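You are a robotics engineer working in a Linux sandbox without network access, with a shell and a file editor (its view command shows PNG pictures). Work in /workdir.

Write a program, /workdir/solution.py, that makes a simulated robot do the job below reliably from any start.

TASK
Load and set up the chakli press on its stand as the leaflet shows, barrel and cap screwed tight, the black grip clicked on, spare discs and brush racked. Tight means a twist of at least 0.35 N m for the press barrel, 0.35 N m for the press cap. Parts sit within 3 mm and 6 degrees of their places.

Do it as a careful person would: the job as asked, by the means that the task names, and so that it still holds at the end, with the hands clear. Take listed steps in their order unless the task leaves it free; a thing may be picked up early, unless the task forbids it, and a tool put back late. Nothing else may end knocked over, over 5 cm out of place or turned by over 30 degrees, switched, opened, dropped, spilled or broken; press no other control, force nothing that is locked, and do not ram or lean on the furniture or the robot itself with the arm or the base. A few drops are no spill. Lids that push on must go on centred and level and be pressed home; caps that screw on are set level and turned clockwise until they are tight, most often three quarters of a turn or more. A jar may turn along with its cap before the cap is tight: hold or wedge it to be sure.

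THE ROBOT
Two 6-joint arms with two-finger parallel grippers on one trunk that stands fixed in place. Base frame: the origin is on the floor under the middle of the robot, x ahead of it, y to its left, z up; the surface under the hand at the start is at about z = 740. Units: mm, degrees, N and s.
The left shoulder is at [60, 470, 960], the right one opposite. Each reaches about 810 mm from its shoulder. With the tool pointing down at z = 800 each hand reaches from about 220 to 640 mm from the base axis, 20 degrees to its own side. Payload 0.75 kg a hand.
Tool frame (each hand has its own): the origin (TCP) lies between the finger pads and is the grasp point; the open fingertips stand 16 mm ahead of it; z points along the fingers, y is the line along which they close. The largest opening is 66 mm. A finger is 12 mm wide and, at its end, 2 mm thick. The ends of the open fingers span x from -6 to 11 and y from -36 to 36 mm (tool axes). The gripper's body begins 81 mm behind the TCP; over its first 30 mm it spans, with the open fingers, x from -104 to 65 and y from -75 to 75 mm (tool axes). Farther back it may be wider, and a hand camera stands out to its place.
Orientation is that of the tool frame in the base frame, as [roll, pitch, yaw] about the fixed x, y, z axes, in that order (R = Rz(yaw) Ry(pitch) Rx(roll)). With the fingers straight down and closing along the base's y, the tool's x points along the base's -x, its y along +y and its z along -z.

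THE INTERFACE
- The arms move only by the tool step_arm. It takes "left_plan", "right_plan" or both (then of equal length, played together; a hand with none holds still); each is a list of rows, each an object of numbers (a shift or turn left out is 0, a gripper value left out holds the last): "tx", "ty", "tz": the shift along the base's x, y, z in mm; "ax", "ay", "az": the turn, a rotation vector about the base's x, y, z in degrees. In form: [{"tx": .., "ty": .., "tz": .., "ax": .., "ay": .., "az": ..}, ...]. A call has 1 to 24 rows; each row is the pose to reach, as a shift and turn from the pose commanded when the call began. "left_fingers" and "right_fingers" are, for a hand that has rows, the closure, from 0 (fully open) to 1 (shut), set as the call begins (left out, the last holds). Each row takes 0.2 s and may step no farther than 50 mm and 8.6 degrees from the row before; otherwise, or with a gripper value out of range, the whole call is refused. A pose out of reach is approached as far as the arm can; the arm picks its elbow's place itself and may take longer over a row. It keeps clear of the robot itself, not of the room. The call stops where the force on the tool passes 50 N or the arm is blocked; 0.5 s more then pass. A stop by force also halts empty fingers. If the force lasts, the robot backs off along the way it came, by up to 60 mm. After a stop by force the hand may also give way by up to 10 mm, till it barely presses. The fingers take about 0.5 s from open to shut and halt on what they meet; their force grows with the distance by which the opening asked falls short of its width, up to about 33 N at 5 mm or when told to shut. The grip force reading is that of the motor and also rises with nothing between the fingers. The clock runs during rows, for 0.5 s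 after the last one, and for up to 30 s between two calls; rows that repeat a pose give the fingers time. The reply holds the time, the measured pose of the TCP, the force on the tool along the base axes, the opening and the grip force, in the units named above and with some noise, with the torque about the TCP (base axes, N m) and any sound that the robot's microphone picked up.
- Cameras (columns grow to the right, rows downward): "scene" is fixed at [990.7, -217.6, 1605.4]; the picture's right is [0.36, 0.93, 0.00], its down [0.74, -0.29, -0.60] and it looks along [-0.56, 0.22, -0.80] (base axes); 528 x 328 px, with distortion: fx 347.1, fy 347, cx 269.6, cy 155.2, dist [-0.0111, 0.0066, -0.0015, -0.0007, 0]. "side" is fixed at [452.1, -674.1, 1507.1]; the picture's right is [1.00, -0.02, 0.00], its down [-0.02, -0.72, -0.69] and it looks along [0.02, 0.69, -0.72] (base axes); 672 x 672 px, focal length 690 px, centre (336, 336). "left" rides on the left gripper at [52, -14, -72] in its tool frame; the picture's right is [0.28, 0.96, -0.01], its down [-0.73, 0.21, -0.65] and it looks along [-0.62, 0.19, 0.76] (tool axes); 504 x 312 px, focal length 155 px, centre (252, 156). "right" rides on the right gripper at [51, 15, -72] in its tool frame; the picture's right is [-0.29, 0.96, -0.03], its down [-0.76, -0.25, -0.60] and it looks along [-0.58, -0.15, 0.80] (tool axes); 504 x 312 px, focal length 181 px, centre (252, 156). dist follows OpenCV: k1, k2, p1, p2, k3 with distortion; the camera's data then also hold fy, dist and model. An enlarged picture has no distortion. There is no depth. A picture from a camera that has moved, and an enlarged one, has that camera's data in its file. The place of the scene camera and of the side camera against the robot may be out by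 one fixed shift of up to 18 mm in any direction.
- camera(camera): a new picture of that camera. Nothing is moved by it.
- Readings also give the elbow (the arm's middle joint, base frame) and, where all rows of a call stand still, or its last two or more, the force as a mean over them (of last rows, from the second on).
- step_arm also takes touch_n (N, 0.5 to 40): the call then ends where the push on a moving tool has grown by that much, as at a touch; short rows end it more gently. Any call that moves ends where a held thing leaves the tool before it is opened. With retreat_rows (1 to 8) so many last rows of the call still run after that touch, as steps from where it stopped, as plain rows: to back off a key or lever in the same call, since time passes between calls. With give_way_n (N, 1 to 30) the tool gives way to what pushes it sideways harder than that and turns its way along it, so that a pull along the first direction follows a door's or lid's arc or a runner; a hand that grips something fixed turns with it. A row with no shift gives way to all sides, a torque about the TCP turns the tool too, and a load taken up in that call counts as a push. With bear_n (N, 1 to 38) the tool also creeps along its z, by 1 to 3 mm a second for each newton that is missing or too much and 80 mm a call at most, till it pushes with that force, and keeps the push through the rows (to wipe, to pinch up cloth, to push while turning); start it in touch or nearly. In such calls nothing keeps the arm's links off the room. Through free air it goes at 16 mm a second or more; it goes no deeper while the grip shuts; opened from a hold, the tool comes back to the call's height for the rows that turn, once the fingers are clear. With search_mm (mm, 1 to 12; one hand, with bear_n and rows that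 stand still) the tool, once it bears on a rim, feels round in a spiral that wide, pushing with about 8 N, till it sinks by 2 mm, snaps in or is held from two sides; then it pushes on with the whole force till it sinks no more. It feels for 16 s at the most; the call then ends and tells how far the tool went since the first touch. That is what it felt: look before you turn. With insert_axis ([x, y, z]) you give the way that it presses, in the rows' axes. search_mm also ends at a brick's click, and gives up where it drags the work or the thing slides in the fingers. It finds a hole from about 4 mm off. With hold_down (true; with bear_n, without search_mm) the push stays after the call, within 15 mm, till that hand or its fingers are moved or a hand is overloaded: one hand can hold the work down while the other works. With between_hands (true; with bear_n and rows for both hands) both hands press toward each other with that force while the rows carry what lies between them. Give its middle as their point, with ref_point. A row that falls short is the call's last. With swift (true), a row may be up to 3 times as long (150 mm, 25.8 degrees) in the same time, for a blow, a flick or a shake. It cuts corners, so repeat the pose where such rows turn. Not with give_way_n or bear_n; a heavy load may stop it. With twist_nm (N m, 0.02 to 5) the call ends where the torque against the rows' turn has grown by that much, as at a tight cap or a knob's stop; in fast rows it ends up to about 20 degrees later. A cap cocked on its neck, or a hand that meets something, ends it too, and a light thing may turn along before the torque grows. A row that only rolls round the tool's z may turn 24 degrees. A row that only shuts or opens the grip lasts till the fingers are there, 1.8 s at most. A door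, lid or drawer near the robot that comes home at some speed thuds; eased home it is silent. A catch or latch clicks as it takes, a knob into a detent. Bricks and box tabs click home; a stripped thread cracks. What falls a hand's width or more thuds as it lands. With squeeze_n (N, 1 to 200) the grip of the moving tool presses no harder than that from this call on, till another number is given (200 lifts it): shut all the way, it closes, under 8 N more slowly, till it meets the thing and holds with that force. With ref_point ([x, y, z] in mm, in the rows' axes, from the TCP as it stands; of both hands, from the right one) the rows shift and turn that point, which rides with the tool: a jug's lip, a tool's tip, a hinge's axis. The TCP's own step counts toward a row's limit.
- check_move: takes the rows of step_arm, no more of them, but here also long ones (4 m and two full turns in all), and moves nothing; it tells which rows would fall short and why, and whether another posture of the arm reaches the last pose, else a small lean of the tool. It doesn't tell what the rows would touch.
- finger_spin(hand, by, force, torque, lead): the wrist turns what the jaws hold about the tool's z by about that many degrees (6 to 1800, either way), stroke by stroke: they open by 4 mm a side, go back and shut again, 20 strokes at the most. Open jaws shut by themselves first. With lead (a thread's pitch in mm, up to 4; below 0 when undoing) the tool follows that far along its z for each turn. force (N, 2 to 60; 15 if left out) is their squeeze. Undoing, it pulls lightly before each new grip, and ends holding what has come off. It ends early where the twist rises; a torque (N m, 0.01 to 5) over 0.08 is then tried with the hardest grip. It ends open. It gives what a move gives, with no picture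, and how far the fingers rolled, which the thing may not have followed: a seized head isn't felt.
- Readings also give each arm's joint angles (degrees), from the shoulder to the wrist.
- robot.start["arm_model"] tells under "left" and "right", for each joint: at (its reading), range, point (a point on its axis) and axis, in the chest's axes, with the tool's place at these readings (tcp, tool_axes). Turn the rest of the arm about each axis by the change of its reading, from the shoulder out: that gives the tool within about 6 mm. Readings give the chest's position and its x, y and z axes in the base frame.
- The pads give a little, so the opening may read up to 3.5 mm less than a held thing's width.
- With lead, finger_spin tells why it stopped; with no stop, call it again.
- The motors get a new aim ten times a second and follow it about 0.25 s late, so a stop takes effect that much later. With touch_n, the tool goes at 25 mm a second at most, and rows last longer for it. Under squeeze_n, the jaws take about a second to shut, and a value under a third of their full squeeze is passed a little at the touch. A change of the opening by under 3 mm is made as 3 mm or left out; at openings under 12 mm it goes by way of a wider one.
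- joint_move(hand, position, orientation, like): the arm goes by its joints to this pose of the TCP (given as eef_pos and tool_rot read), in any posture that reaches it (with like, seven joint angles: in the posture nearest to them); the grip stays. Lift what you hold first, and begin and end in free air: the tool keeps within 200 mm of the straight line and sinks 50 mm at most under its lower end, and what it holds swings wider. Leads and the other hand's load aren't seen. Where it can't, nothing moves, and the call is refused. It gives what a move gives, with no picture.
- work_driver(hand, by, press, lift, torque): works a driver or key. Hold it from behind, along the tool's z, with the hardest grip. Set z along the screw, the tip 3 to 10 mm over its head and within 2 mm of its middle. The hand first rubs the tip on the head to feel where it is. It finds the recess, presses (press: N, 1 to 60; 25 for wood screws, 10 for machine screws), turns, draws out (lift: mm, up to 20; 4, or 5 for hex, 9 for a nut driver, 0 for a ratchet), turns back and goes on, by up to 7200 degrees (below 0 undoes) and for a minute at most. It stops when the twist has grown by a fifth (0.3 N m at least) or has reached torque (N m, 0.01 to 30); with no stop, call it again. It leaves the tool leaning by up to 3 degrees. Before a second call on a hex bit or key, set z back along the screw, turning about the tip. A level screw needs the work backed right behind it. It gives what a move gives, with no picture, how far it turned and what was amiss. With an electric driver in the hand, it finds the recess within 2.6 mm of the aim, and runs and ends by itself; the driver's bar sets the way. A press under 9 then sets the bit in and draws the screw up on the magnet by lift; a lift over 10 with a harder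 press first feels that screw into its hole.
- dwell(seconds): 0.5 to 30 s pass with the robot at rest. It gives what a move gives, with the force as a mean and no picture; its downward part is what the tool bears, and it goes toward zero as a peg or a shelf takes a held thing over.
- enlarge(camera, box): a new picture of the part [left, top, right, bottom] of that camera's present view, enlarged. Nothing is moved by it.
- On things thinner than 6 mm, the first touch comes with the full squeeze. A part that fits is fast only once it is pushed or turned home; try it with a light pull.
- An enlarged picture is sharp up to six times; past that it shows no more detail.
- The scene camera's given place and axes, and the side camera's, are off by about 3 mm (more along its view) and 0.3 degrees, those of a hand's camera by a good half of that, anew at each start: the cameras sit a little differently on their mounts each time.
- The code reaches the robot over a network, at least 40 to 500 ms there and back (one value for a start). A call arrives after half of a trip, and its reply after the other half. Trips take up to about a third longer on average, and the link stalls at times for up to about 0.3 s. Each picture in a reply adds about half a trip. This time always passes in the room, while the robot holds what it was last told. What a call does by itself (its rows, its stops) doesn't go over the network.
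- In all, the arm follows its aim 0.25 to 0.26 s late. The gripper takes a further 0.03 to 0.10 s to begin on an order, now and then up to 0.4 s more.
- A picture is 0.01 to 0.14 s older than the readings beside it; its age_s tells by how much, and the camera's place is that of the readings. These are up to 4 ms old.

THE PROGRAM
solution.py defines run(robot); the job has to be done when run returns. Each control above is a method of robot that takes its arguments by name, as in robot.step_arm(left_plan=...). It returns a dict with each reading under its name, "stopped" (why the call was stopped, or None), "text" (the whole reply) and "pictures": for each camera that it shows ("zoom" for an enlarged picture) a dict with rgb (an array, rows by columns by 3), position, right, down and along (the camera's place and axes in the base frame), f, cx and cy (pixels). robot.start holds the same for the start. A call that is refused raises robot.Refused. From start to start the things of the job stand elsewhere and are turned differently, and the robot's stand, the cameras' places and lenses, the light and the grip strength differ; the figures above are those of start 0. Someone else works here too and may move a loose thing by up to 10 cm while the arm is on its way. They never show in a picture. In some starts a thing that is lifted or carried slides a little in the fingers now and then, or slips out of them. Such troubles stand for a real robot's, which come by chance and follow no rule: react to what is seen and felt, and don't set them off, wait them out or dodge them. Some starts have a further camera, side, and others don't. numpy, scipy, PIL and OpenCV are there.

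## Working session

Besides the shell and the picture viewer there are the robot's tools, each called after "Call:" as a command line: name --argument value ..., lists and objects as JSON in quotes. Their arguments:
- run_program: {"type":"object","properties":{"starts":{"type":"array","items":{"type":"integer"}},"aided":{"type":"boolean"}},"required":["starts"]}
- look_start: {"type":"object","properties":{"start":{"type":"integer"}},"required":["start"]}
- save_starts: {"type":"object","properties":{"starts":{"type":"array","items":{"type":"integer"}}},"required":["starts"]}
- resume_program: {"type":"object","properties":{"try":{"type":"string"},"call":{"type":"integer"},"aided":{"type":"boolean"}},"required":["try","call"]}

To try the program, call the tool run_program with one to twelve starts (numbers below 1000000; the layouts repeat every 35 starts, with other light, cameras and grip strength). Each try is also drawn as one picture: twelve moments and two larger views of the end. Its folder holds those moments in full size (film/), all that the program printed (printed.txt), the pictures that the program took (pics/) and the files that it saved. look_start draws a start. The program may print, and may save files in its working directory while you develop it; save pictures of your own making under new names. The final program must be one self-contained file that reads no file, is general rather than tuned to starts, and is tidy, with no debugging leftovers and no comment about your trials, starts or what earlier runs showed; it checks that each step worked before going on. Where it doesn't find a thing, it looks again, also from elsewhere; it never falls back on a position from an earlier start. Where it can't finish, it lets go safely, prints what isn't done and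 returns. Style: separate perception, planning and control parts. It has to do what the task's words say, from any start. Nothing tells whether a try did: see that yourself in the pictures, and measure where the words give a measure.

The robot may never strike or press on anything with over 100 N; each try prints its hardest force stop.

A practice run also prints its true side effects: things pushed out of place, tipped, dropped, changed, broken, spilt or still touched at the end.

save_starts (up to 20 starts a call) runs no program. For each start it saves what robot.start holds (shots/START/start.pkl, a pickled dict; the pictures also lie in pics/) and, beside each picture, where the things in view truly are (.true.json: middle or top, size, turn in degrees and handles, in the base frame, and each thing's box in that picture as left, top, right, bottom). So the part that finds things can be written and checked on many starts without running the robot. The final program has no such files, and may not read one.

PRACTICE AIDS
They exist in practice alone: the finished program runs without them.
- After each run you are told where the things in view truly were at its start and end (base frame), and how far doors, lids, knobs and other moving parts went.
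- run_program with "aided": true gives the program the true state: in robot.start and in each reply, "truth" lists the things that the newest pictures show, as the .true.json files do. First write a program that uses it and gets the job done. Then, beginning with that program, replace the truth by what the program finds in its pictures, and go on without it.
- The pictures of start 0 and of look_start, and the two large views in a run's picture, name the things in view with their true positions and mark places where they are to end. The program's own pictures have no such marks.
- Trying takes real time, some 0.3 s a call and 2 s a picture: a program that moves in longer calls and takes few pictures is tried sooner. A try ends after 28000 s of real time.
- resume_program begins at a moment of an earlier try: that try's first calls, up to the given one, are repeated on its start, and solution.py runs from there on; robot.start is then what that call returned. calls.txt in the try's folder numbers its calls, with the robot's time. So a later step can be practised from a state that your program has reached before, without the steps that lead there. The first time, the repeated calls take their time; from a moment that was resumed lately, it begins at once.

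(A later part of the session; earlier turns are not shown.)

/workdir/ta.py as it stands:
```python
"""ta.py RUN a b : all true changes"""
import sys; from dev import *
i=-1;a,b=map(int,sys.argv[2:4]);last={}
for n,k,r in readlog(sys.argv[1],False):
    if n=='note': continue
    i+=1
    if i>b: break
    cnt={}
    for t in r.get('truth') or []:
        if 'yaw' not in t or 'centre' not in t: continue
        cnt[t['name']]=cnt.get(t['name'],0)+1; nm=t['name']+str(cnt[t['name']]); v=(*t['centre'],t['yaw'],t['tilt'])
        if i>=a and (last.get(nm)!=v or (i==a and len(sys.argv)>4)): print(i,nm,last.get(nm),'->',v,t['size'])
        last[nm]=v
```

Call:
run_program --starts '[154,158,159,160,161,164,166,167,169,170,171,174]' --aided true

```text
start 154: the program ran to its end; ended at 1468 s after 843 calls; force stops 0; side effects: none; picture: runs/047_start154/film.png
truly, at the start (base frame, mm): press stand middle [510.0, 1.0, 771.0], turned -84.0 degrees; steel press disc middle [374.0, -279.0, 782.0], turned 90.0 degrees; steel press disc middle [403.0, -279.0, 782.0], turned 90.0 degrees; steel press disc middle [432.0, -279.0, 782.0], turned 90.0 degrees; steel press disc middle [462.0, -279.0, 782.0], turned 90.0 degrees; steel press disc middle [491.0, -279.0, 782.0], turned 90.0 degrees; steel press disc middle [521.0, -279.0, 782.0], turned 90.0 degrees; six sided press ring middle [575.0, 250.0, 770.0], turned -23.0 degrees; brass star disc middle [332.0, -185.0, 770.0], turned 91.0 degrees; dough roll middle [506.0, 411.0, 790.0], turned -59.0 degrees; press plunger middle [496.0, 319.0, 804.0], turned -118.0 degrees; steel wing grip middle [379.0, 315.0, 772.0], turned 106.0 degrees; blue disc brush middle [493.0, -200.0, 802.0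], turned -6.0 degrees; press barrel middle [616.0, 336.0, 787.0], turned -68.0 degrees; press cap middle [482.0, 231.0, 775.0], turned 129.0 degrees; black palm grip middle [377.0, 16.0, 762.0], turned 67.0 degrees
truly, at the end (base frame, mm): press stand middle [341.0, -10.0, 771.0], turned -87.0 degrees; steel press disc middle [384.0, 62.0, 782.0], turned 3.0 degrees; steel press disc middle [383.0, 34.0, 782.0], turned -177.0 degrees; steel press disc middle [386.0, 6.0, 782.0], turned -177.0 degrees; steel press disc middle [386.0, -21.0, 782.0], turned -177.0 degrees; steel press disc middle [389.0, -48.0, 782.0], turned -177.0 degrees; steel press disc middle [391.0, -76.0, 782.0], turned -177.0 degrees; six sided press ring middle [312.0, -11.0, 776.0], turned -29.0 degrees; brass star disc middle [312.0, -12.0, 774.0], turned 81.0 degrees; press plunger middle [312.0, -12.0, 875.0], turned -166.0 degrees; steel wing grip middle [312.0, -11.0, 847.0], turned 92.0 degrees; blue disc brush middle [294.0, -90.0, 816.0], turned 27.0 degrees; press barrel middle [312.0, -11.0, 819.0], turned -63.0 degrees; press cap middle [312.0, -11.0, 864.0], turned 9.0 degrees; black palm grip middle [312.0, -12.0, 918.0], turned 71.0 degrees; napkin middle [324.0, -647.0, 763.0], its own corners [[372.0, -600.0, 749.0], [396.0, -685.0, 768.0], [351.0, -758.0, 749.0], [216.0, -568.0, 749.0]], 38% lying open

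start 158: the program ran to its end; ended at 1634 s after 877 calls; force stops 0; side effects: none; picture: runs/047_start158/film.png
truly, at the start (base frame, mm): press stand middle [479.0, 47.0, 771.0], turned 160.0 degrees; steel press disc middle [455.0, -244.0, 782.0], turned 90.0 degrees; steel press disc middle [486.0, -244.0, 782.0], turned 90.0 degrees; steel press disc middle [517.0, -244.0, 782.0], turned 90.0 degrees; steel press disc middle [548.0, -245.0, 782.0], turned 90.0 degrees; steel press disc middle [579.0, -245.0, 782.0], turned 90.0 degrees; steel press disc middle [610.0, -245.0, 782.0], turned 90.0 degrees; six sided press ring middle [582.0, 254.0, 768.0], turned -97.0 degrees; brass star disc middle [411.0, -151.0, 770.0], turned 123.0 degrees; dough roll middle [470.0, 299.0, 788.0], turned -138.0 degrees; press plunger middle [365.0, 411.0, 804.0], turned 107.0 degrees; steel wing grip middle [376.0, 308.0, 769.0], turned 109.0 degrees; blue disc brush middle [588.0, -175.0, 803.0], turned -15.0 degrees; press barrel middle [580.0, 421.0, 786.0], turned 176.0 degrees; press cap middle [479.0, 207.0, 773.0], turned -130.0 degrees; black palm grip middle [514.0, -144.0, 773.0], turned 108.0 degrees
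truly, at the end (base frame, mm): press stand middle [422.0, 51.0, 771.0], turned 161.0 degrees; steel press disc middle [475.0, -19.0, 782.0], turned 71.0 degrees; steel press disc middle [447.0, -9.0, 782.0], turned 71.0 degrees; steel press disc middle [420.0, 0.0, 783.0], turned 71.0 degrees; steel press disc middle [393.0, 10.0, 783.0], turned 71.0 degrees; steel press disc middle [367.0, 20.0, 782.0], turned 72.0 degrees; steel press disc middle [338.0, 31.0, 783.0], turned -109.0 degrees; six sided press ring middle [432.0, 81.0, 776.0], turned 159.0 degrees; brass star disc middle [432.0, 80.0, 774.0], turned 55.0 degrees; dough roll middle [433.0, 81.0, 805.0], turned -129.0 degrees; press plunger middle [432.0, 81.0, 881.0], turned 116.0 degrees; steel wing grip middle [431.0, 81.0, 851.0], turned 161.0 degrees; blue disc brush middle [361.0, 129.0, 818.0], turned -64.0 degrees; press barrel middle [432.0, 81.0, 821.0], turned -77.0 degrees; press cap middle [432.0, 81.0, 869.0], turned 109.0 degrees; black palm grip middle [432.0, 81.0, 926.0], turned 168.0 degrees

start 159: the program ran to its end; ended at 1573 s after 833 calls; force stops 0; side effects: none; picture: runs/047_start159/film.png
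truly, at the start (base frame, mm): press stand middle [455.0, -23.0, 770.0], turned 4.0 degrees; steel press disc middle [400.0, -317.0, 782.0], turned 98.0 degrees; steel press disc middle [431.0, -313.0, 782.0], turned 98.0 degrees; steel press disc middle [462.0, -309.0, 782.0], turned 98.0 degrees; steel press disc middle [493.0, -304.0, 782.0], turned 98.0 degrees; steel press disc middle [524.0, -300.0, 782.0], turned 98.0 degrees; steel press disc middle [555.0, -296.0, 782.0], turned 98.0 degrees; six sided press ring middle [490.0, 113.0, 756.0], turned 175.0 degrees; brass star disc middle [345.0, -231.0, 770.0], turned -100.0 degrees; dough roll middle [370.0, 396.0, 788.0], turned 147.0 degrees; press plunger middle [402.0, 318.0, 804.0], turned -28.0 degrees; steel wing grip middle [329.0, 280.0, 769.0], turned -101.0 degrees; blue disc brush middle [526.0, -202.0, 803.0], turned -155.0 degrees; press barrel middle [511.0, 308.0, 786.0], turned 18.0 degrees; press cap middle [443.0, 194.0, 773.0], turned 47.0 degrees; black palm grip middle [423.0, -228.0, 773.0], turned 33.0 degrees
truly, at the end (base frame, mm): press stand middle [365.0, -9.0, 770.0], turned -1.0 degrees; steel press disc middle [293.0, 42.0, 782.0], turned 88.0 degrees; steel press disc middle [322.0, 39.0, 782.0], turned 89.0 degrees; steel press disc middle [352.0, 41.0, 782.0], turned 89.0 degrees; steel press disc middle [380.0, 40.0, 782.0], turned 89.0 degrees; steel press disc middle [409.0, 40.0, 782.0], turned 89.0 degrees; steel press disc middle [438.0, 38.0, 782.0], turned 89.0 degrees; six sided press ring middle [364.0, -40.0, 776.0], turned 178.0 degrees; brass star disc middle [364.0, -41.0, 774.0], turned -86.0 degrees; dough roll middle [363.0, -39.0, 805.0], turned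 155.0 degrees; press plunger middle [364.0, -40.0, 881.0], turned -11.0 degrees; steel wing grip middle [364.0, -40.0, 851.0], turned 0.0 degrees; blue disc brush middle [447.0, -64.0, 818.0], turned -67.0 degrees; press barrel middle [364.0, -40.0, 821.0], turned 35.0 degrees; press cap middle [364.0, -40.0, 868.0], turned 14.0 degrees; black palm grip middle [364.0, -40.0, 926.0], turned 33.0 degrees

start 160: the program ran to its end; ended at 1765 s after 869 calls; force stops 0; side effects: none; picture: runs/047_start160/film.png
truly, at the start (base frame, mm): press stand middle [502.0, -1.0, 762.0], turned -101.0 degrees; steel press disc middle [373.0, -282.0, 773.0], turned 84.0 degrees; steel press disc middle [404.0, -285.0, 773.0], turned 84.0 degrees; steel press disc middle [435.0, -288.0, 773.0], turned 84.0 degrees; steel press disc middle [466.0, -291.0, 773.0], turned 84.0 degrees; steel press disc middle [497.0, -295.0, 773.0], turned 84.0 degrees; steel press disc middle [527.0, -298.0, 773.0], turned 84.0 degrees; six sided press ring middle [548.0, 229.0, 759.0], turned -94.0 degrees; brass star disc middle [342.0, -179.0, 761.0], turned -112.0 degrees; dough roll middle [425.0, 324.0, 780.0], turned 88.0 degrees; press plunger middle [500.0, 282.0, 795.0], turned 3.0 degrees; steel wing grip middle [342.0, 274.0, 761.0], turned 75.0 degrees; blue disc brush middle [504.0, -204.0, 794.0], turned 95.0 degrees; press barrel middle [559.0, 385.0, 775.0], turned -63.0 degrees; press cap middle [467.0, 195.0, 764.0], turned -33.0 degrees; black palm grip middle [434.0, -204.0, 764.0], turned -24.0 degrees
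truly, at the end (base frame, mm): press stand middle [385.0, 0.0, 762.0], turned -109.0 degrees; steel press disc middle [452.0, 53.0, 773.0], turned 161.0 degrees; steel press disc middle [444.0, 26.0, 774.0], turned 161.0 degrees; steel press disc middle [434.0, -1.0, 774.0], turned 161.0 degrees; steel press disc middle [424.0, -29.0, 774.0], turned 161.0 degrees; steel press disc middle [415.0, -56.0, 773.0], turned 161.0 degrees; steel press disc middle [405.0, -83.0, 774.0], turned 161.0 degrees; six sided press ring middle [356.0, 10.0, 767.0], turned -110.0 degrees; brass star disc middle [355.0, 11.0, 765.0], turned -56.0 degrees; dough roll middle [355.0, 10.0, 796.0], turned -3.0 degrees; press plunger middle [356.0, 11.0, 871.0], turned -47.0 degrees; steel wing grip middle [356.0, 11.0, 842.0], turned 71.0 degrees; blue disc brush middle [308.0, -60.0, 809.0], turned 115.0 degrees; press barrel middle [356.0, 10.0, 812.0], turned 54.0 degrees; press cap middle [356.0, 10.0, 859.0], turned -59.0 degrees; black palm grip middle [356.0, 11.0, 916.0], turned 42.0 degrees

start 161: the program ran to its end; ended at 1783 s after 941 calls; force stops 0; side effects: none; picture: runs/047_start161/film.png
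truly, at the start (base frame, mm): press stand middle [498.0, 115.0, 769.0], turned -102.0 degrees; steel press disc middle [398.0, -228.0, 780.0], turned 87.0 degrees; steel press disc middle [455.0, -215.0, 780.0], turned 99.0 degrees; steel press disc middle [484.0, -210.0, 780.0], turned 99.0 degrees; steel press disc middle [512.0, -206.0, 780.0], turned 99.0 degrees; steel press disc middle [541.0, -201.0, 780.0], turned 99.0 degrees; steel press disc middle [589.0, -180.0, 780.0], turned 103.0 degrees; six sided press ring middle [519.0, 302.0, 768.0], turned 57.0 degrees; brass star disc middle [370.0, -139.0, 768.0], turned -100.0 degrees; dough roll middle [415.0, 362.0, 788.0], turned -160.0 degrees; press plunger middle [474.0, 410.0, 802.0], turned -87.0 degrees; steel wing grip middle [320.0, 366.0, 771.0], turned 89.0 degrees; blue disc brush middle [540.0, -91.0, 800.0], turned 133.0 degrees; press barrel middle [561.0, 404.0, 785.0], turned 109.0 degrees; press cap middle [416.0, 297.0, 773.0], turned 159.0 degrees; black palm grip middle [448.0, -135.0, 772.0], turned -59.0 degrees
truly, at the end (base frame, mm): press stand middle [368.0, 58.0, 769.0], turned -100.0 degrees; steel press disc middle [423.0, 117.0, 780.0], turned 170.0 degrees; steel press disc middle [420.0, 90.0, 780.0], turned 171.0 degrees; steel press disc middle [414.0, 64.0, 780.0], turned 171.0 degrees; steel press disc middle [410.0, 37.0, 780.0], turned 170.0 degrees; steel press disc middle [406.0, 11.0, 780.0], turned -10.0 degrees; steel press disc middle [401.0, -16.0, 780.0], turned 171.0 degrees; six sided press ring middle [340.0, 63.0, 774.0], turned 18.0 degrees; brass star disc middle [339.0, 63.0, 772.0], turned -171.0 degrees; dough roll middle [339.0, 64.0,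 801.0], turned -180.0 degrees; press plunger middle [340.0, 64.0, 871.0], turned -129.0 degrees; steel wing grip middle [339.0, 63.0, 844.0], turned 81.0 degrees; blue disc brush middle [305.0, -9.0, 813.0], turned 144.0 degrees; press barrel middle [340.0, 63.0, 816.0], turned -75.0 degrees; press cap middle [340.0, 63.0, 860.0], turned 42.0 degrees; black palm grip middle [340.0, 64.0, 913.0], turned -80.0 degrees

start 164: the program ran to its end; ended at 1611 s after 879 calls; force stops 0; side effects: none; picture: runs/047_start164/film.png
truly, at the start (base frame, mm): press stand middle [466.0, -42.0, 764.0], turned -11.0 degrees; steel press disc middle [402.0, -321.0, 774.0], turned 82.0 degrees; steel press disc middle [430.0, -325.0, 774.0], turned 82.0 degrees; steel press disc middle [458.0, -329.0, 774.0], turned 82.0 degrees; steel press disc middle [486.0, -333.0, 774.0], turned 82.0 degrees; steel press disc middle [514.0, -337.0, 774.0], turned 82.0 degrees; steel press disc middle [542.0, -341.0, 774.0], turned 82.0 degrees; six sided press ring middle [522.0, 180.0, 762.0], turned 31.0 degrees; brass star disc middle [378.0, -224.0, 763.0], turned 73.0 degrees; dough roll middle [437.0, 339.0, 781.0], turned 115.0 degrees; press plunger middle [478.0, 244.0, 795.0], turned 50.0 degrees; steel wing grip middle [336.0, 244.0, 764.0], turned -98.0 degrees; blue disc brush middle [518.0, -247.0, 793.0], turned 165.0 degrees; press barrel middle [517.0, 357.0, 776.0], turned 34.0 degrees; press cap middle [428.0, 177.0, 767.0], turned 97.0 degrees; black palm grip middle [436.0, -238.0, 766.0], turned 78.0 degrees
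truly, at the end (base frame, mm): press stand middle [377.0, -24.0, 764.0], turned -22.0 degrees; steel press disc middle [332.0, 40.0, 774.0], turned 68.0 degrees; steel press disc middle [356.0, 30.0, 774.0], turned -112.0 degrees; steel press disc middle [381.0, 20.0, 774.0], turned 68.0 degrees; steel press disc middle [406.0, 11.0, 774.0], turned 68.0 degrees; steel press disc middle [430.0, 0.0, 774.0], turned 68.0 degrees; steel press disc middle [454.0, -10.0, 774.0], turned 68.0 degrees; six sided press ring middle [366.0, -50.0, 768.0], turned -144.0 degrees; brass star disc middle [367.0, -51.0, 767.0], turned 116.0 degrees; dough roll middle [367.0, -48.0, 795.0], turned -147.0 degrees; press plunger middle [367.0, -51.0, 864.0], turned -25.0 degrees; steel wing grip middle [367.0, -51.0, 836.0], turned -23.0 degrees; blue disc brush middle [429.0, -98.0, 806.0], turned -98.0 degrees; press barrel middle [366.0, -50.0, 809.0], turned -94.0 degrees; press cap middle [366.0, -50.0, 852.0], turned -125.0 degrees; black palm grip middle [367.0, -51.0, 905.0], turned 105.0 degrees

start 166: the program ran to its end; ended at 1438 s after 822 calls; force stops 0; side effects: none; picture: runs/047_start166/film.png
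truly, at the start (base frame, mm): press stand middle [420.0, 21.0, 757.0], turned -92.0 degrees; steel press disc middle [389.0, -266.0, 769.0], turned 83.0 degrees; steel press disc middle [419.0, -270.0, 769.0], turned 83.0 degrees; steel press disc middle [450.0, -274.0, 769.0], turned 83.0 degrees; steel press disc middle [480.0, -277.0, 769.0], turned 83.0 degrees; steel press disc middle [510.0, -281.0, 769.0], turned 83.0 degrees; steel press disc middle [541.0, -284.0, 769.0], turned 83.0 degrees; six sided press ring middle [505.0, 178.0, 756.0], turned -21.0 degrees; brass star disc middle [356.0, -164.0, 757.0], turned 87.0 degrees; dough roll middle [486.0, 237.0, 776.0], turned 87.0 degrees; press plunger middle [333.0, 166.0, 791.0], turned -86.0 degrees; steel wing grip middle [322.0, 274.0, 758.0], turned 90.0 degrees; blue disc brush middle [516.0, -179.0, 790.0], turned 100.0 degrees; press barrel middle [318.0, 407.0, 767.0], turned 137.0 degrees; press cap middle [395.0, 196.0, 761.0], turned 78.0 degrees; black palm grip middle [450.0, -183.0, 760.0], turned 151.0 degrees
truly, at the end (base frame, mm): press stand middle [327.0, 21.0, 757.0], turned -96.0 degrees; steel press disc middle [381.0, 88.0, 769.0], turned 174.0 degrees; steel press disc middle [379.0, 58.0, 769.0], turned -8.0 degrees; steel press disc middle [375.0, 29.0, 769.0], turned 171.0 degrees; steel press disc middle [371.0, 2.0, 769.0], turned 173.0 degrees; steel press disc middle [368.0, -26.0, 769.0], turned 174.0 degrees; steel press disc middle [366.0, -55.0, 769.0], turned 174.0 degrees; six sided press ring middle [296.0, 25.0, 763.0], turned 22.0 degrees; brass star disc middle [296.0, 24.0, 761.0], turned 69.0 degrees; dough roll middle [296.0, 23.0, 791.0], turned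 49.0 degrees; press plunger middle [296.0, 25.0, 866.0], turned -104.0 degrees; steel wing grip middle [297.0, 24.0, 836.0], turned 84.0 degrees; blue disc brush middle [266.0, -54.0, 804.0], turned 124.0 degrees; press barrel middle [296.0, 25.0, 807.0], turned 43.0 degrees; press cap middle [296.0, 25.0, 854.0], turned 65.0 degrees; black palm grip middle [296.0, 25.0, 910.0], turned -156.0 degrees

start 167: the program ran to its end; ended at 1510 s after 864 calls; force stops 0; side effects: none; picture: runs/047_start167/film.png
truly, at the start (base frame, mm): press stand middle [405.0, -21.0, 758.0], turned 176.0 degrees; steel press disc middle [393.0, -313.0, 769.0], turned 86.0 degrees; steel press disc middle [422.0, -315.0, 769.0], turned 86.0 degrees; steel press disc middle [450.0, -317.0, 769.0], turned 86.0 degrees; steel press disc middle [478.0, -318.0, 769.0], turned 86.0 degrees; steel press disc middle [506.0, -320.0, 769.0], turned 86.0 degrees; steel press disc middle [534.0, -322.0, 769.0], turned 86.0 degrees; six sided press ring middle [513.0, 197.0, 756.0], turned -5.0 degrees; brass star disc middle [358.0, -224.0, 757.0], turned -76.0 degrees; dough roll middle [391.0, 328.0, 775.0], turned 161.0 degrees; press plunger middle [315.0, 354.0, 789.0], turned 18.0 degrees; steel wing grip middle [325.0, 257.0, 758.0], turned 76.0 degrees; blue disc brush middle [517.0, -251.0, 788.0], turned 15.0 degrees; press barrel middle [522.0, 285.0, 773.0], turned 81.0 degrees; press cap middle [441.0, 163.0, 761.0], turned -3.0 degrees; black palm grip middle [456.0, -217.0, 760.0], turned 165.0 degrees
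truly, at the end (base frame, mm): press stand middle [358.0, 1.0, 758.0], turned 173.0 degrees; steel press disc middle [418.0, -50.0, 769.0], turned 83.0 degrees; steel press disc middle [393.0, -47.0, 769.0], turned 83.0 degrees; steel press disc middle [367.0, -43.0, 769.0], turned 83.0 degrees; steel press disc middle [341.0, -40.0, 769.0], turned 83.0 degrees; steel press disc middle [314.0, -37.0, 769.0], turned 83.0 degrees; steel press disc middle [288.0, -36.0, 769.0], turned 83.0 degrees; six sided press ring middle [362.0, 29.0, 763.0], turned -9.0 degrees; brass star disc middle [363.0, 27.0, 761.0], turned 150.0 degrees; dough roll middle [362.0, 27.0, 789.0], turned 124.0 degrees; press plunger middle [362.0, 29.0, 858.0], turned -58.0 degrees; steel wing grip middle [362.0, 29.0, 831.0], turned -8.0 degrees; blue disc brush middle [289.0, 57.0, 801.0], turned -62.0 degrees; press barrel middle [362.0, 29.0, 803.0], turned 155.0 degrees; press cap middle [362.0, 29.0, 847.0], turned 61.0 degrees; black palm grip middle [362.0, 29.0, 899.0], turned -123.0 degrees

start 169: the program ran to its end; ended at 1815 s after 945 calls; force stops 0; side effects: none; picture: runs/047_start169/film.png
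truly, at the start (base frame, mm): press stand middle [404.0, 16.0, 766.0], turned 32.0 degrees; steel press disc middle [368.0, -339.0, 777.0], turned 79.0 degrees; steel press disc middle [395.0, -345.0, 777.0], turned 78.0 degrees; steel press disc middle [423.0, -351.0, 777.0], turned 78.0 degrees; steel press disc middle [451.0, -357.0, 777.0], turned 78.0 degrees; steel press disc middle [479.0, -363.0, 777.0], turned 78.0 degrees; steel press disc middle [507.0, -368.0, 777.0], turned 78.0 degrees; six sided press ring middle [546.0, 175.0, 764.0], turned -47.0 degrees; brass star disc middle [352.0, -247.0, 765.0], turned -95.0 degrees; dough roll middle [511.0, 360.0, 783.0], turned 85.0 degrees; press plunger middle [564.0, 256.0, 797.0], turned 77.0 degrees; steel wing grip middle [392.0, 273.0, 766.0], turned -122.0 degrees; blue disc brush middle [516.0, -256.0, 796.0], turned 31.0 degrees; press barrel middle [444.0, 380.0, 779.0], turned 82.0 degrees; press cap middle [458.0, 188.0, 769.0], turned 2.0 degrees; black palm grip middle [407.0, -259.0, 768.0], turned 47.0 degrees
truly, at the end (base frame, mm): press stand middle [384.0, -36.0, 766.0], turned 25.0 degrees; steel press disc middle [306.0, -26.0, 777.0], turned 116.0 degrees; steel press disc middle [329.0, -14.0, 777.0], turned 116.0 degrees; steel press disc middle [353.0, -2.0, 777.0], turned 115.0 degrees; steel press disc middle [378.0, 9.0, 777.0], turned 116.0 degrees; steel press disc middle [402.0, 19.0, 777.0], turned 116.0 degrees; steel press disc middle [426.0, 31.0, 777.0], turned 116.0 degrees; six sided press ring middle [397.0, -62.0, 771.0], turned -96.0 degrees; brass star disc middle [396.0, -61.0, 769.0], turned -37.0 degrees; dough roll middle [395.0, -63.0, 798.0],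 turned -90.0 degrees; press plunger middle [397.0, -62.0, 867.0], turned -3.0 degrees; steel wing grip middle [396.0, -62.0, 839.0], turned 26.0 degrees; blue disc brush middle [474.0, -48.0, 809.0], turned -5.0 degrees; press barrel middle [397.0, -62.0, 812.0], turned 120.0 degrees; press cap middle [397.0, -62.0, 855.0], turned 117.0 degrees; black palm grip middle [397.0, -62.0, 908.0], turned 18.0 degrees

start 170: the program ran to its end; ended at 1584 s after 880 calls; force stops 0; side effects: none; picture: runs/047_start170/film.png
truly, at the start (base frame, mm): press stand middle [420.0, 96.0, 763.0], turned -137.0 degrees; steel press disc middle [389.0, -230.0, 773.0], turned 86.0 degrees; steel press disc middle [417.0, -232.0, 773.0], turned 86.0 degrees; steel press disc middle [445.0, -234.0, 773.0], turned 86.0 degrees; steel press disc middle [473.0, -236.0, 773.0], turned 86.0 degrees; steel press disc middle [500.0, -238.0, 773.0], turned 86.0 degrees; steel press disc middle [528.0, -240.0, 773.0], turned 86.0 degrees; six sided press ring middle [520.0, 267.0, 761.0], turned -40.0 degrees; brass star disc middle [355.0, -145.0, 762.0], turned -87.0 degrees; dough roll middle [566.0, 482.0, 768.0], turned -178.0 degrees; press plunger middle [474.0, 440.0, 794.0], turned -48.0 degrees; steel wing grip middle [345.0, 353.0, 763.0], turned 115.0 degrees; blue disc brush middle [508.0, -132.0, 792.0], turned -66.0 degrees; press barrel middle [518.0, 372.0, 777.0], turned 109.0 degrees; press cap middle [422.0, 257.0, 766.0], turned -171.0 degrees; black palm grip middle [444.0, -118.0, 765.0], turned 116.0 degrees
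truly, at the end (base frame, mm): press stand middle [373.0, 51.0, 763.0], turned -130.0 degrees; steel press disc middle [448.0, 74.0, 774.0], turned 140.0 degrees; steel press disc middle [431.0, 54.0, 774.0], turned 140.0 degrees; steel press disc middle [414.0, 34.0, 774.0], turned 140.0 degrees; steel press disc middle [398.0, 13.0, 774.0], turned 140.0 degrees; steel press disc middle [381.0, -6.0, 774.0], turned 141.0 degrees; steel press disc middle [365.0, -26.0, 774.0], turned 140.0 degrees; six sided press ring middle [352.0, 69.0, 767.0], turned -132.0 degrees; brass star disc middle [350.0, 70.0, 766.0], turned 129.0 degrees; dough roll middle [351.0, 68.0, 794.0], turned 133.0 degrees; press plunger middle [352.0, 69.0, 862.0], turned -102.0 degrees; steel wing grip middle [352.0, 69.0, 835.0], turned -131.0 degrees; blue disc brush middle [288.0, 25.0, 805.0], turned -85.0 degrees; press barrel middle [352.0, 69.0, 808.0], turned 18.0 degrees; press cap middle [352.0, 69.0, 850.0], turned 102.0 degrees; black palm grip middle [352.0, 69.0, 902.0], turned 174.0 degrees

start 171: the program ran to its end; ended at 1659 s after 870 calls; force stops 0; side effects: none; picture: runs/047_start171/film.png
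truly, at the start (base frame, mm): press stand middle [424.0, -123.0, 762.0], turned -2.0 degrees; steel press disc middle [348.0, -374.0, 774.0], turned 87.0 degrees; steel press disc middle [379.0, -375.0, 774.0], turned 87.0 degrees; steel press disc middle [410.0, -377.0, 774.0], turned 87.0 degrees; steel press disc middle [442.0, -378.0, 774.0], turned 87.0 degrees; steel press disc middle [473.0, -380.0, 774.0], turned 88.0 degrees; steel press disc middle [504.0, -382.0, 774.0], turned 87.0 degrees; six sided press ring middle [516.0, 102.0, 759.0], turned -133.0 degrees; brass star disc middle [312.0, -281.0, 761.0], turned -87.0 degrees; dough roll middle [309.0, 71.0, 780.0], turned -135.0 degrees; press plunger middle [399.0, 271.0, 795.0], turned -149.0 degrees; steel wing grip middle [329.0, 185.0, 760.0], turned -97.0 degrees; blue disc brush middle [493.0, -285.0, 795.0], turned -134.0 degrees; press barrel middle [514.0, 275.0, 777.0], turned -14.0 degrees; press cap middle [423.0, 103.0, 764.0], turned 91.0 degrees; black palm grip middle [424.0, -269.0, 765.0], turned -144.0 degrees
truly, at the end (base frame, mm): press stand middle [354.0, -32.0, 762.0], turned -4.0 degrees; steel press disc middle [284.0, 20.0, 774.0], turned 86.0 degrees; steel press disc middle [314.0, 19.0, 774.0], turned 86.0 degrees; steel press disc middle [343.0, 16.0, 774.0], turned 86.0 degrees; steel press disc middle [371.0, 16.0, 774.0], turned 86.0 degrees; steel press disc middle [401.0, 12.0, 774.0], turned 86.0 degrees; steel press disc middle [430.0, 12.0, 774.0], turned 86.0 degrees; six sided press ring middle [352.0, -63.0, 767.0], turned 175.0 degrees; brass star disc middle [351.0, -64.0, 765.0], turned -70.0 degrees; dough roll middle [350.0, -64.0, 797.0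], turned -138.0 degrees; press plunger middle [352.0, -64.0, 873.0], turned -120.0 degrees; steel wing grip middle [352.0, -63.0, 843.0], turned 177.0 degrees; blue disc brush middle [433.0, -91.0, 809.0], turned -27.0 degrees; press barrel middle [352.0, -63.0, 812.0], turned -48.0 degrees; press cap middle [352.0, -63.0, 860.0], turned -143.0 degrees; black palm grip middle [352.0, -64.0, 918.0], turned -109.0 degrees

start 174: the program ran to its end; ended at 1762 s after 871 calls; force stops 0; side effects: none; picture: runs/047_start174/film.png
truly, at the start (base frame, mm): press stand middle [516.0, 6.0, 772.0], turned -2.0 degrees; steel press disc middle [393.0, -342.0, 784.0], turned 93.0 degrees; steel press disc middle [424.0, -340.0, 784.0], turned 93.0 degrees; steel press disc middle [455.0, -338.0, 784.0], turned 93.0 degrees; steel press disc middle [486.0, -337.0, 784.0], turned 93.0 degrees; steel press disc middle [517.0, -335.0, 784.0], turned 93.0 degrees; steel press disc middle [548.0, -333.0, 784.0], turned 93.0 degrees; six sided press ring middle [574.0, 155.0, 769.0], turned -166.0 degrees; brass star disc middle [350.0, -244.0, 771.0], turned -82.0 degrees; dough roll middle [571.0, 272.0, 790.0], turned -41.0 degrees; press plunger middle [550.0, 331.0, 806.0], turned -65.0 degrees; steel wing grip middle [392.0, 257.0, 771.0], turned 81.0 degrees; blue disc brush middle [510.0, -228.0, 804.0], turned 33.0 degrees; press barrel middle [396.0, 145.0, 788.0], turned 177.0 degrees; press cap middle [488.0, 169.0, 775.0], turned -54.0 degrees; black palm grip middle [418.0, -122.0, 762.0], turned -177.0 degrees
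truly, at the end (base frame, mm): press stand middle [389.0, -28.0, 772.0], turned -6.0 degrees; steel press disc middle [322.0, 26.0, 784.0], turned 84.0 degrees; steel press disc middle [351.0, 22.0, 784.0], turned 84.0 degrees; steel press disc middle [380.0, 19.0, 784.0], turned 84.0 degrees; steel press disc middle [408.0, 16.0, 784.0], turned 84.0 degrees; steel press disc middle [437.0, 14.0, 784.0], turned 84.0 degrees; steel press disc middle [467.0, 13.0, 783.0], turned 84.0 degrees; six sided press ring middle [386.0, -59.0, 777.0], turned 113.0 degrees; brass star disc middle [385.0, -60.0, 775.0], turned -70.0 degrees; dough roll middle [384.0, -61.0, 806.0], turned -48.0 degrees; press plunger middle [386.0, -59.0, 882.0], turned -148.0 degrees; steel wing grip middle [385.0, -58.0, 852.0], turned -4.0 degrees; blue disc brush middle [467.0, -90.0, 819.0], turned -4.0 degrees; press barrel middle [386.0, -59.0, 822.0], turned 96.0 degrees; press cap middle [386.0, -59.0, 869.0], turned -84.0 degrees; black palm grip middle [386.0, -59.0, 927.0], turned 158.0 degrees
```

```bash
cd /workdir; for d in runs/043_* runs/047_*; do grep -H "MISHAP\|SOUND\|REFUSED" $d/log.txt | grep -v "snap\|did not click" | cut -c6-150; done; grep -l -i leaflet exp/*.py; ls runs | sed 's/_start.*//' | uniq -c | head -12 | tr '\n' ' '
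```

```text
043_start118/log.txt:[151 334s cpu34] MISHAP the right arm was stopped: stopped in row 5 (right hand): the arm was blocked (hand on something out
043_start118/log.txt:[177 382s cpu35] MISHAP the right arm was stopped: stopped in row 4 (right hand): the arm was blocked (hand on something out
043_start128/log.txt:[355 616s cpu42] MISHAP the left arm was stopped: stopped in row 8 (left hand): the held thing left the tool; the commanded 
043_start141/log.txt:[570 1076s cpu45] MISHAP the plunger is not in the fingers as it was taken
043_start146/log.txt:[125 273s cpu33] MISHAP the left arm was stopped: stopped in row 5 (left hand): the arm was blocked (hand on something outsi
043_start146/log.txt:[146 310s cpu34] MISHAP the left arm was stopped: stopped in row 5 (left hand): the arm was blocked (hand on something outsi
043_start147/log.txt:[390 673s cpu37] MISHAP the left arm was stopped: stopped in row 6 (left hand): the held thing left the tool; the commanded 
047_start164/log.txt:[595 1078s cpu44] MISHAP the left arm was stopped: stopped in row 9 (left hand): the held thing left the tool; the commanded
047_start171/log.txt:[422 799s cpu46] MISHAP the barrel does not sit in its place
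047_start174/log.txt:[332 659s cpu42] MISHAP the left arm was stopped: stopped in row 4 (left hand): the held thing left the tool; the commanded 
exp/e7.py
exp/mkres.py
exp/p3.py
exp/res.py
      1 003       1 004       3 005       2 006       2 007       2 008      12 009       4 010       1 011       2 012       2 013       1 014 
```

```bash
cd /workdir && ./lg 043_start118 60 200 | grep -E "stand|dragged|MISHAP|STOP" | cut -c1-170; echo; ./lg 043_start146 60 160 | grep -E "stand|dragged|MISHAP|STOP" | cut -c1-170; python ta.py 043_start146 60 160 | grep "stand\|board" | cut -c1-120; grep -n "def stand_cost" -B1 -A62 src/g_planning.py
```

```text
133 stand shift [-70. 50. -0.] [] 11.84 1.48
136 see stand 0.86 [360] [0.1 -0.0 -0.0 0.0]
138 see stand 0.88 [296] [0.0 0.2 0.6 0.0]
146 closed stand gap 48.8 of 51.92 [0.9 -0.7 0.8 0.0 0.1 0.2]
147 dragged [4.51 -3.6 -0.8] [-8.1 5.7 -0.] 50.0 [10.4 -4.2 3.2]
148 dragged [-8.31 5.4 -1.6] [-9.6 6.7 -0.] 49.6 [9.2 -7.4 12.7]
149 dragged [-9.69 6.5 -1.6] [-11.3 7.8 -0.] 49.4 [12. -9.6 14.7]
150 dragged [-9.85 6.7 -1.6] [-13.1 9.1 -0.] 49.2 [14.7 -8.6 15.8]
151 STOPPED step_arm stopped in row 5 (right hand): the arm was blocked (hand on something outside); the commanded pose is now the measured one
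151 MISHAP the right arm was stopped: stopped in row 5 (right hand): the arm was blocked (hand on something outside); the commanded pose is now the measured one
158 see stand 0.8 [515] [0.96 0.3 -0.1 -0.0]
158 stand shift [-60. 40. -0.] [] 8.68 1.27
160 see stand 0.86 [364] [-0.9 -0.0 -0.3 0.1]
162 see stand 0.87 [303] [0.0 -0.1 0.1 -0.0]
170 closed stand gap 49.6 of 51.92 [0.8 0.8 0.4 0.0 -0.1 -0.1]
171 dragged [20.71 -17.7 -2.2] [-5.4 2.9 -0.] 50.8 [6.2 -0.5 5.3]
172 dragged [-10.62 5.3 -2.7] [-7.3 3.8 -0.] 50.2 [14.7 1.8 3.]
173 dragged [-10.68 5.1 -2.5] [-9.2 4.7 -0.] 49.8 [5.7 -11.3 12.3]
174 dragged [-10.76 5.2 -2.6] [-11.2 5.7 -0.] 49.6 [11.4 -7.2 15.4]
175 dragged [-10.71 5.2 -2.6] [-13.1 6.6 -0.] 49.2 [14.7 -5.1 17.6]
176 dragged [-10.55 5.2 -2.6] [-15.0 7.6 -0.] 49.0 [16.8 -7.9 18.6]
177 STOPPED step_arm stopped in row 4 (right hand): the arm was blocked (hand on something outside); the commanded pose is now the measured one
177 MISHAP the right arm was stopped: stopped in row 4 (right hand): the arm was blocked (hand on something outside); the commanded pose is now the measured one
184 see stand 0.83 [515] [1.6 -0. 0.3 -1.7]
184 stand shift [0. 0. 0.] [] 3.75 3.75
196 see stand 0.92 [219] [-1.9 0.5 -0.1 -0.1]

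108 stand shift [-60. -70. -0.] [] 41.35 2.44
113 see stand 0.88 [396] [0.0 0.1 -0.0 -0.0]
115 see stand 0.86 [348] [0.0 0.0 -0.2 0.0]
123 closed stand gap 52.3 of 54.34 [-1.8 0.9 -0.5 -0.1 -0.3 0.0]
124 dragged [-7.73 -7.9 0.1] [-8.5 -9.7 0.] 52.3 [1.3 18.7 15.3]
125 STOPPED step_arm stopped in row 5 (left hand): the arm was blocked (hand on something outside); the commanded pose is now the measured one
125 MISHAP the left arm was stopped: stopped in row 5 (left hand): the arm was blocked (hand on something outside); the commanded pose is now the measured one
132 see stand 0.84 [542] [-0.1 -0.4 0.5 -0.2]
132 stand shift [-60. -70. -0.] [] 41.52 2.43
134 see stand 0.88 [395] [-0.0 0.2 -0.5 -0.0]
136 see stand 0.86 [346] [-0.1 0.0 0.0 0.0]
144 closed stand gap 52.6 of 54.34 [-1.3 0.9 -0.6 0.0 -0.2 0.0]
145 dragged [-7.69 -7.9 -0.0] [-8.5 -9.7 -0.] 52.6 [-4.1 23. 15.8]
146 STOPPED step_arm stopped in row 5 (left hand): the arm was blocked (hand on something outside); the commanded pose is now the measured one
146 MISHAP the left arm was stopped: stopped in row 5 (left hand): the arm was blocked (hand on something outside); the commanded pose is now the measured one
153 see stand 0.84 [543] [-0.0 0.2 0.5 -0.0]
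153 stand shift [-60. -70. -0.] [] 41.53 2.41
123 press stand1 (453.0, -16.0, 770.0, 174.0, 0) -> (453.0, -17.0, 770.0, 174.0, 0) [202.0, 152.0, 47.0]
291-
292:    def stand_cost(self, pose):
293-        """How badly the stand stands for the work: one hand must come straight over the press, the other near it."""
294-        def distances(point):
295-            return [length((carry(pose, point * self.scene.scale) - arm.chain.shoulder)[:2]) for arm in self.arms]
296-        near, far = sorted(distances(POCKET))
297-        cost = (max(near - 525, 0) / 12) ** 2 + (max(far - 570, 0) / 35) ** 2
298-        for part, slot in zip(self.scene.parts, SLOTS):
299-            cost += (max(distances(slot)[int(part.centre[1] * self.arms[0].side < 0)] - 570, 0) / 80) ** 2
300-            cost += (max(TRUNK[:, 0].max() + 95 - carry(pose, slot * self.scene.scale)[0], 0) / 6) ** 2
301-        return cost
302-
303-    def stand_shift(self):
304-        """The best shift of the stand along the table, and the loose parts that have to make way for it."""
305-        scene = self.scene
306-        loose = [part for part in scene.known(scene.stand) if not part.mounted]
307-        x, y = STAND_HALF * scene.scale
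308-        rim = carry(scene.stand.pose, box_points(-x, x, -y, y, 0, 0, 10))
309-        relief = Relief(scene, *scene.known())
310-        room = cv2.distanceTransform((relief.heights < scene.table + 1).astype(np.uint8), cv2.DIST_L2, 5) * relief.CELL
311-        options = [(self.stand_cost(scene.stand.pose) - 2, np.zeros(3), [])]
312-        for move in grid(-260, 20, -140, 140, 10).reshape(-1, 3):
313-            way = rim + np.linspace(0, 1, 12)[:, None, None] * move
314-            gaps = room[relief.cells(way)].min(axis=1)
315-            if gaps.min() < min(gaps[0] - 1, 10) or carry(inverse(scene.edge), way[-1])[:, 0].min() < 12:
316-                continue
317-            swept = Hull(way[0] + Z * 200, way[-1] + Z * 200, way[0] - Z * 50, way[-1] - Z * 50)
318-            blockers = [part for part in loose if swept.distance(np.vstack(part.solids())).min() < 5]
319-            cost = self.stand_cost(shift(move) @ scene.stand.pose) + length(move) / 70 + 4 * len(blockers)
320-            options.append((cost + 12 / (gaps[-1] + 1), move, blockers))
321-        _, move, blockers = min(options, key=lambda option: option[0])
322-        later = Relief(scene, *scene.known(), more=self.room_for_press(move))
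323-        return move, blockers + [part for part in loose
324-                                 if self.hold_costs(part, part.pose, later).min() > 9 > self.hold_costs(part, part.pose, relief).min()]
325-
326-    def room_for_press(self, move):
327-        """What the stand sweeps in a shift, and what stands on it there in the end."""
328-        stand, (x, y, _) = self.scene.stand, POCKET
329-        solids = [rectangle(-72, 72, 22, 70, 32), polygon(31, 160, 12, centre=POCKET),
330-                  rectangle(x - 62, x + 62, y - 9, y + 9, 78)]
331-        top = stand.solids()[0]
332-        return [np.r_[top, top + move], *(carry(stand.pose, solid * stand.scale) + move for solid in solids)]
333-
334-    def lifts(self, arm, tools):
335-        """How far a hand and its load have to rise from each of these poses to pass well clear of everything."""
336-        points = hand_points(round(arm.gap), arm.side)
337-        if arm.load:
338-            points = np.r_[points, carry(inverse(arm.grasp), arm.load.shape.thinned(150).creases[:, :3])]
339-        return Relief(self.scene, arm.load).overlap(carry_all(tools, points), 2) + (24 if arm.load else 14)
340-
341-    def route(self, arm, goal):
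342-        """Postures that lead an arm up as far as needed, and those that lead it across by the joints and down to a pose."""
343-        chain = arm.chain
344-        ends = np.array([arm.q, chain.solve(goal)])
345-        postures = np.linspace(*ends, int(np.abs(np.diff(ends, axis=0) / [1.5, 2, 2, 4, 3, 6]).max()) + 2)
346-        poses = chain.pose(postures)
347-        lifts = self.lifts(arm, poses)
348-        if not arm.load:
349-            from_ends = np.linalg.norm(poses[:, None, :2, 3] - poses[[0, -1], :2, 3], axis=-1).min(axis=1)
350-            lifts = np.maximum(lifts, self.scene.table + np.minimum(60 + 2 * from_ends, 135) - poses[:, 2, 3])
351-        apart = np.abs(np.subtract.outer(*[np.arange(len(lifts))] * 2))
352-        poses[:, 2, 3] += np.maximum((lifts - 6 * np.maximum(apart - 2, 0)).max(axis=1), 0)
353-        lifted = chain.solve(chain.within_reach(poses, 22))
354-        lifted = np.clip(postures + wrap(lifted - postures), chain.low + 3, chain.high - 3)
```

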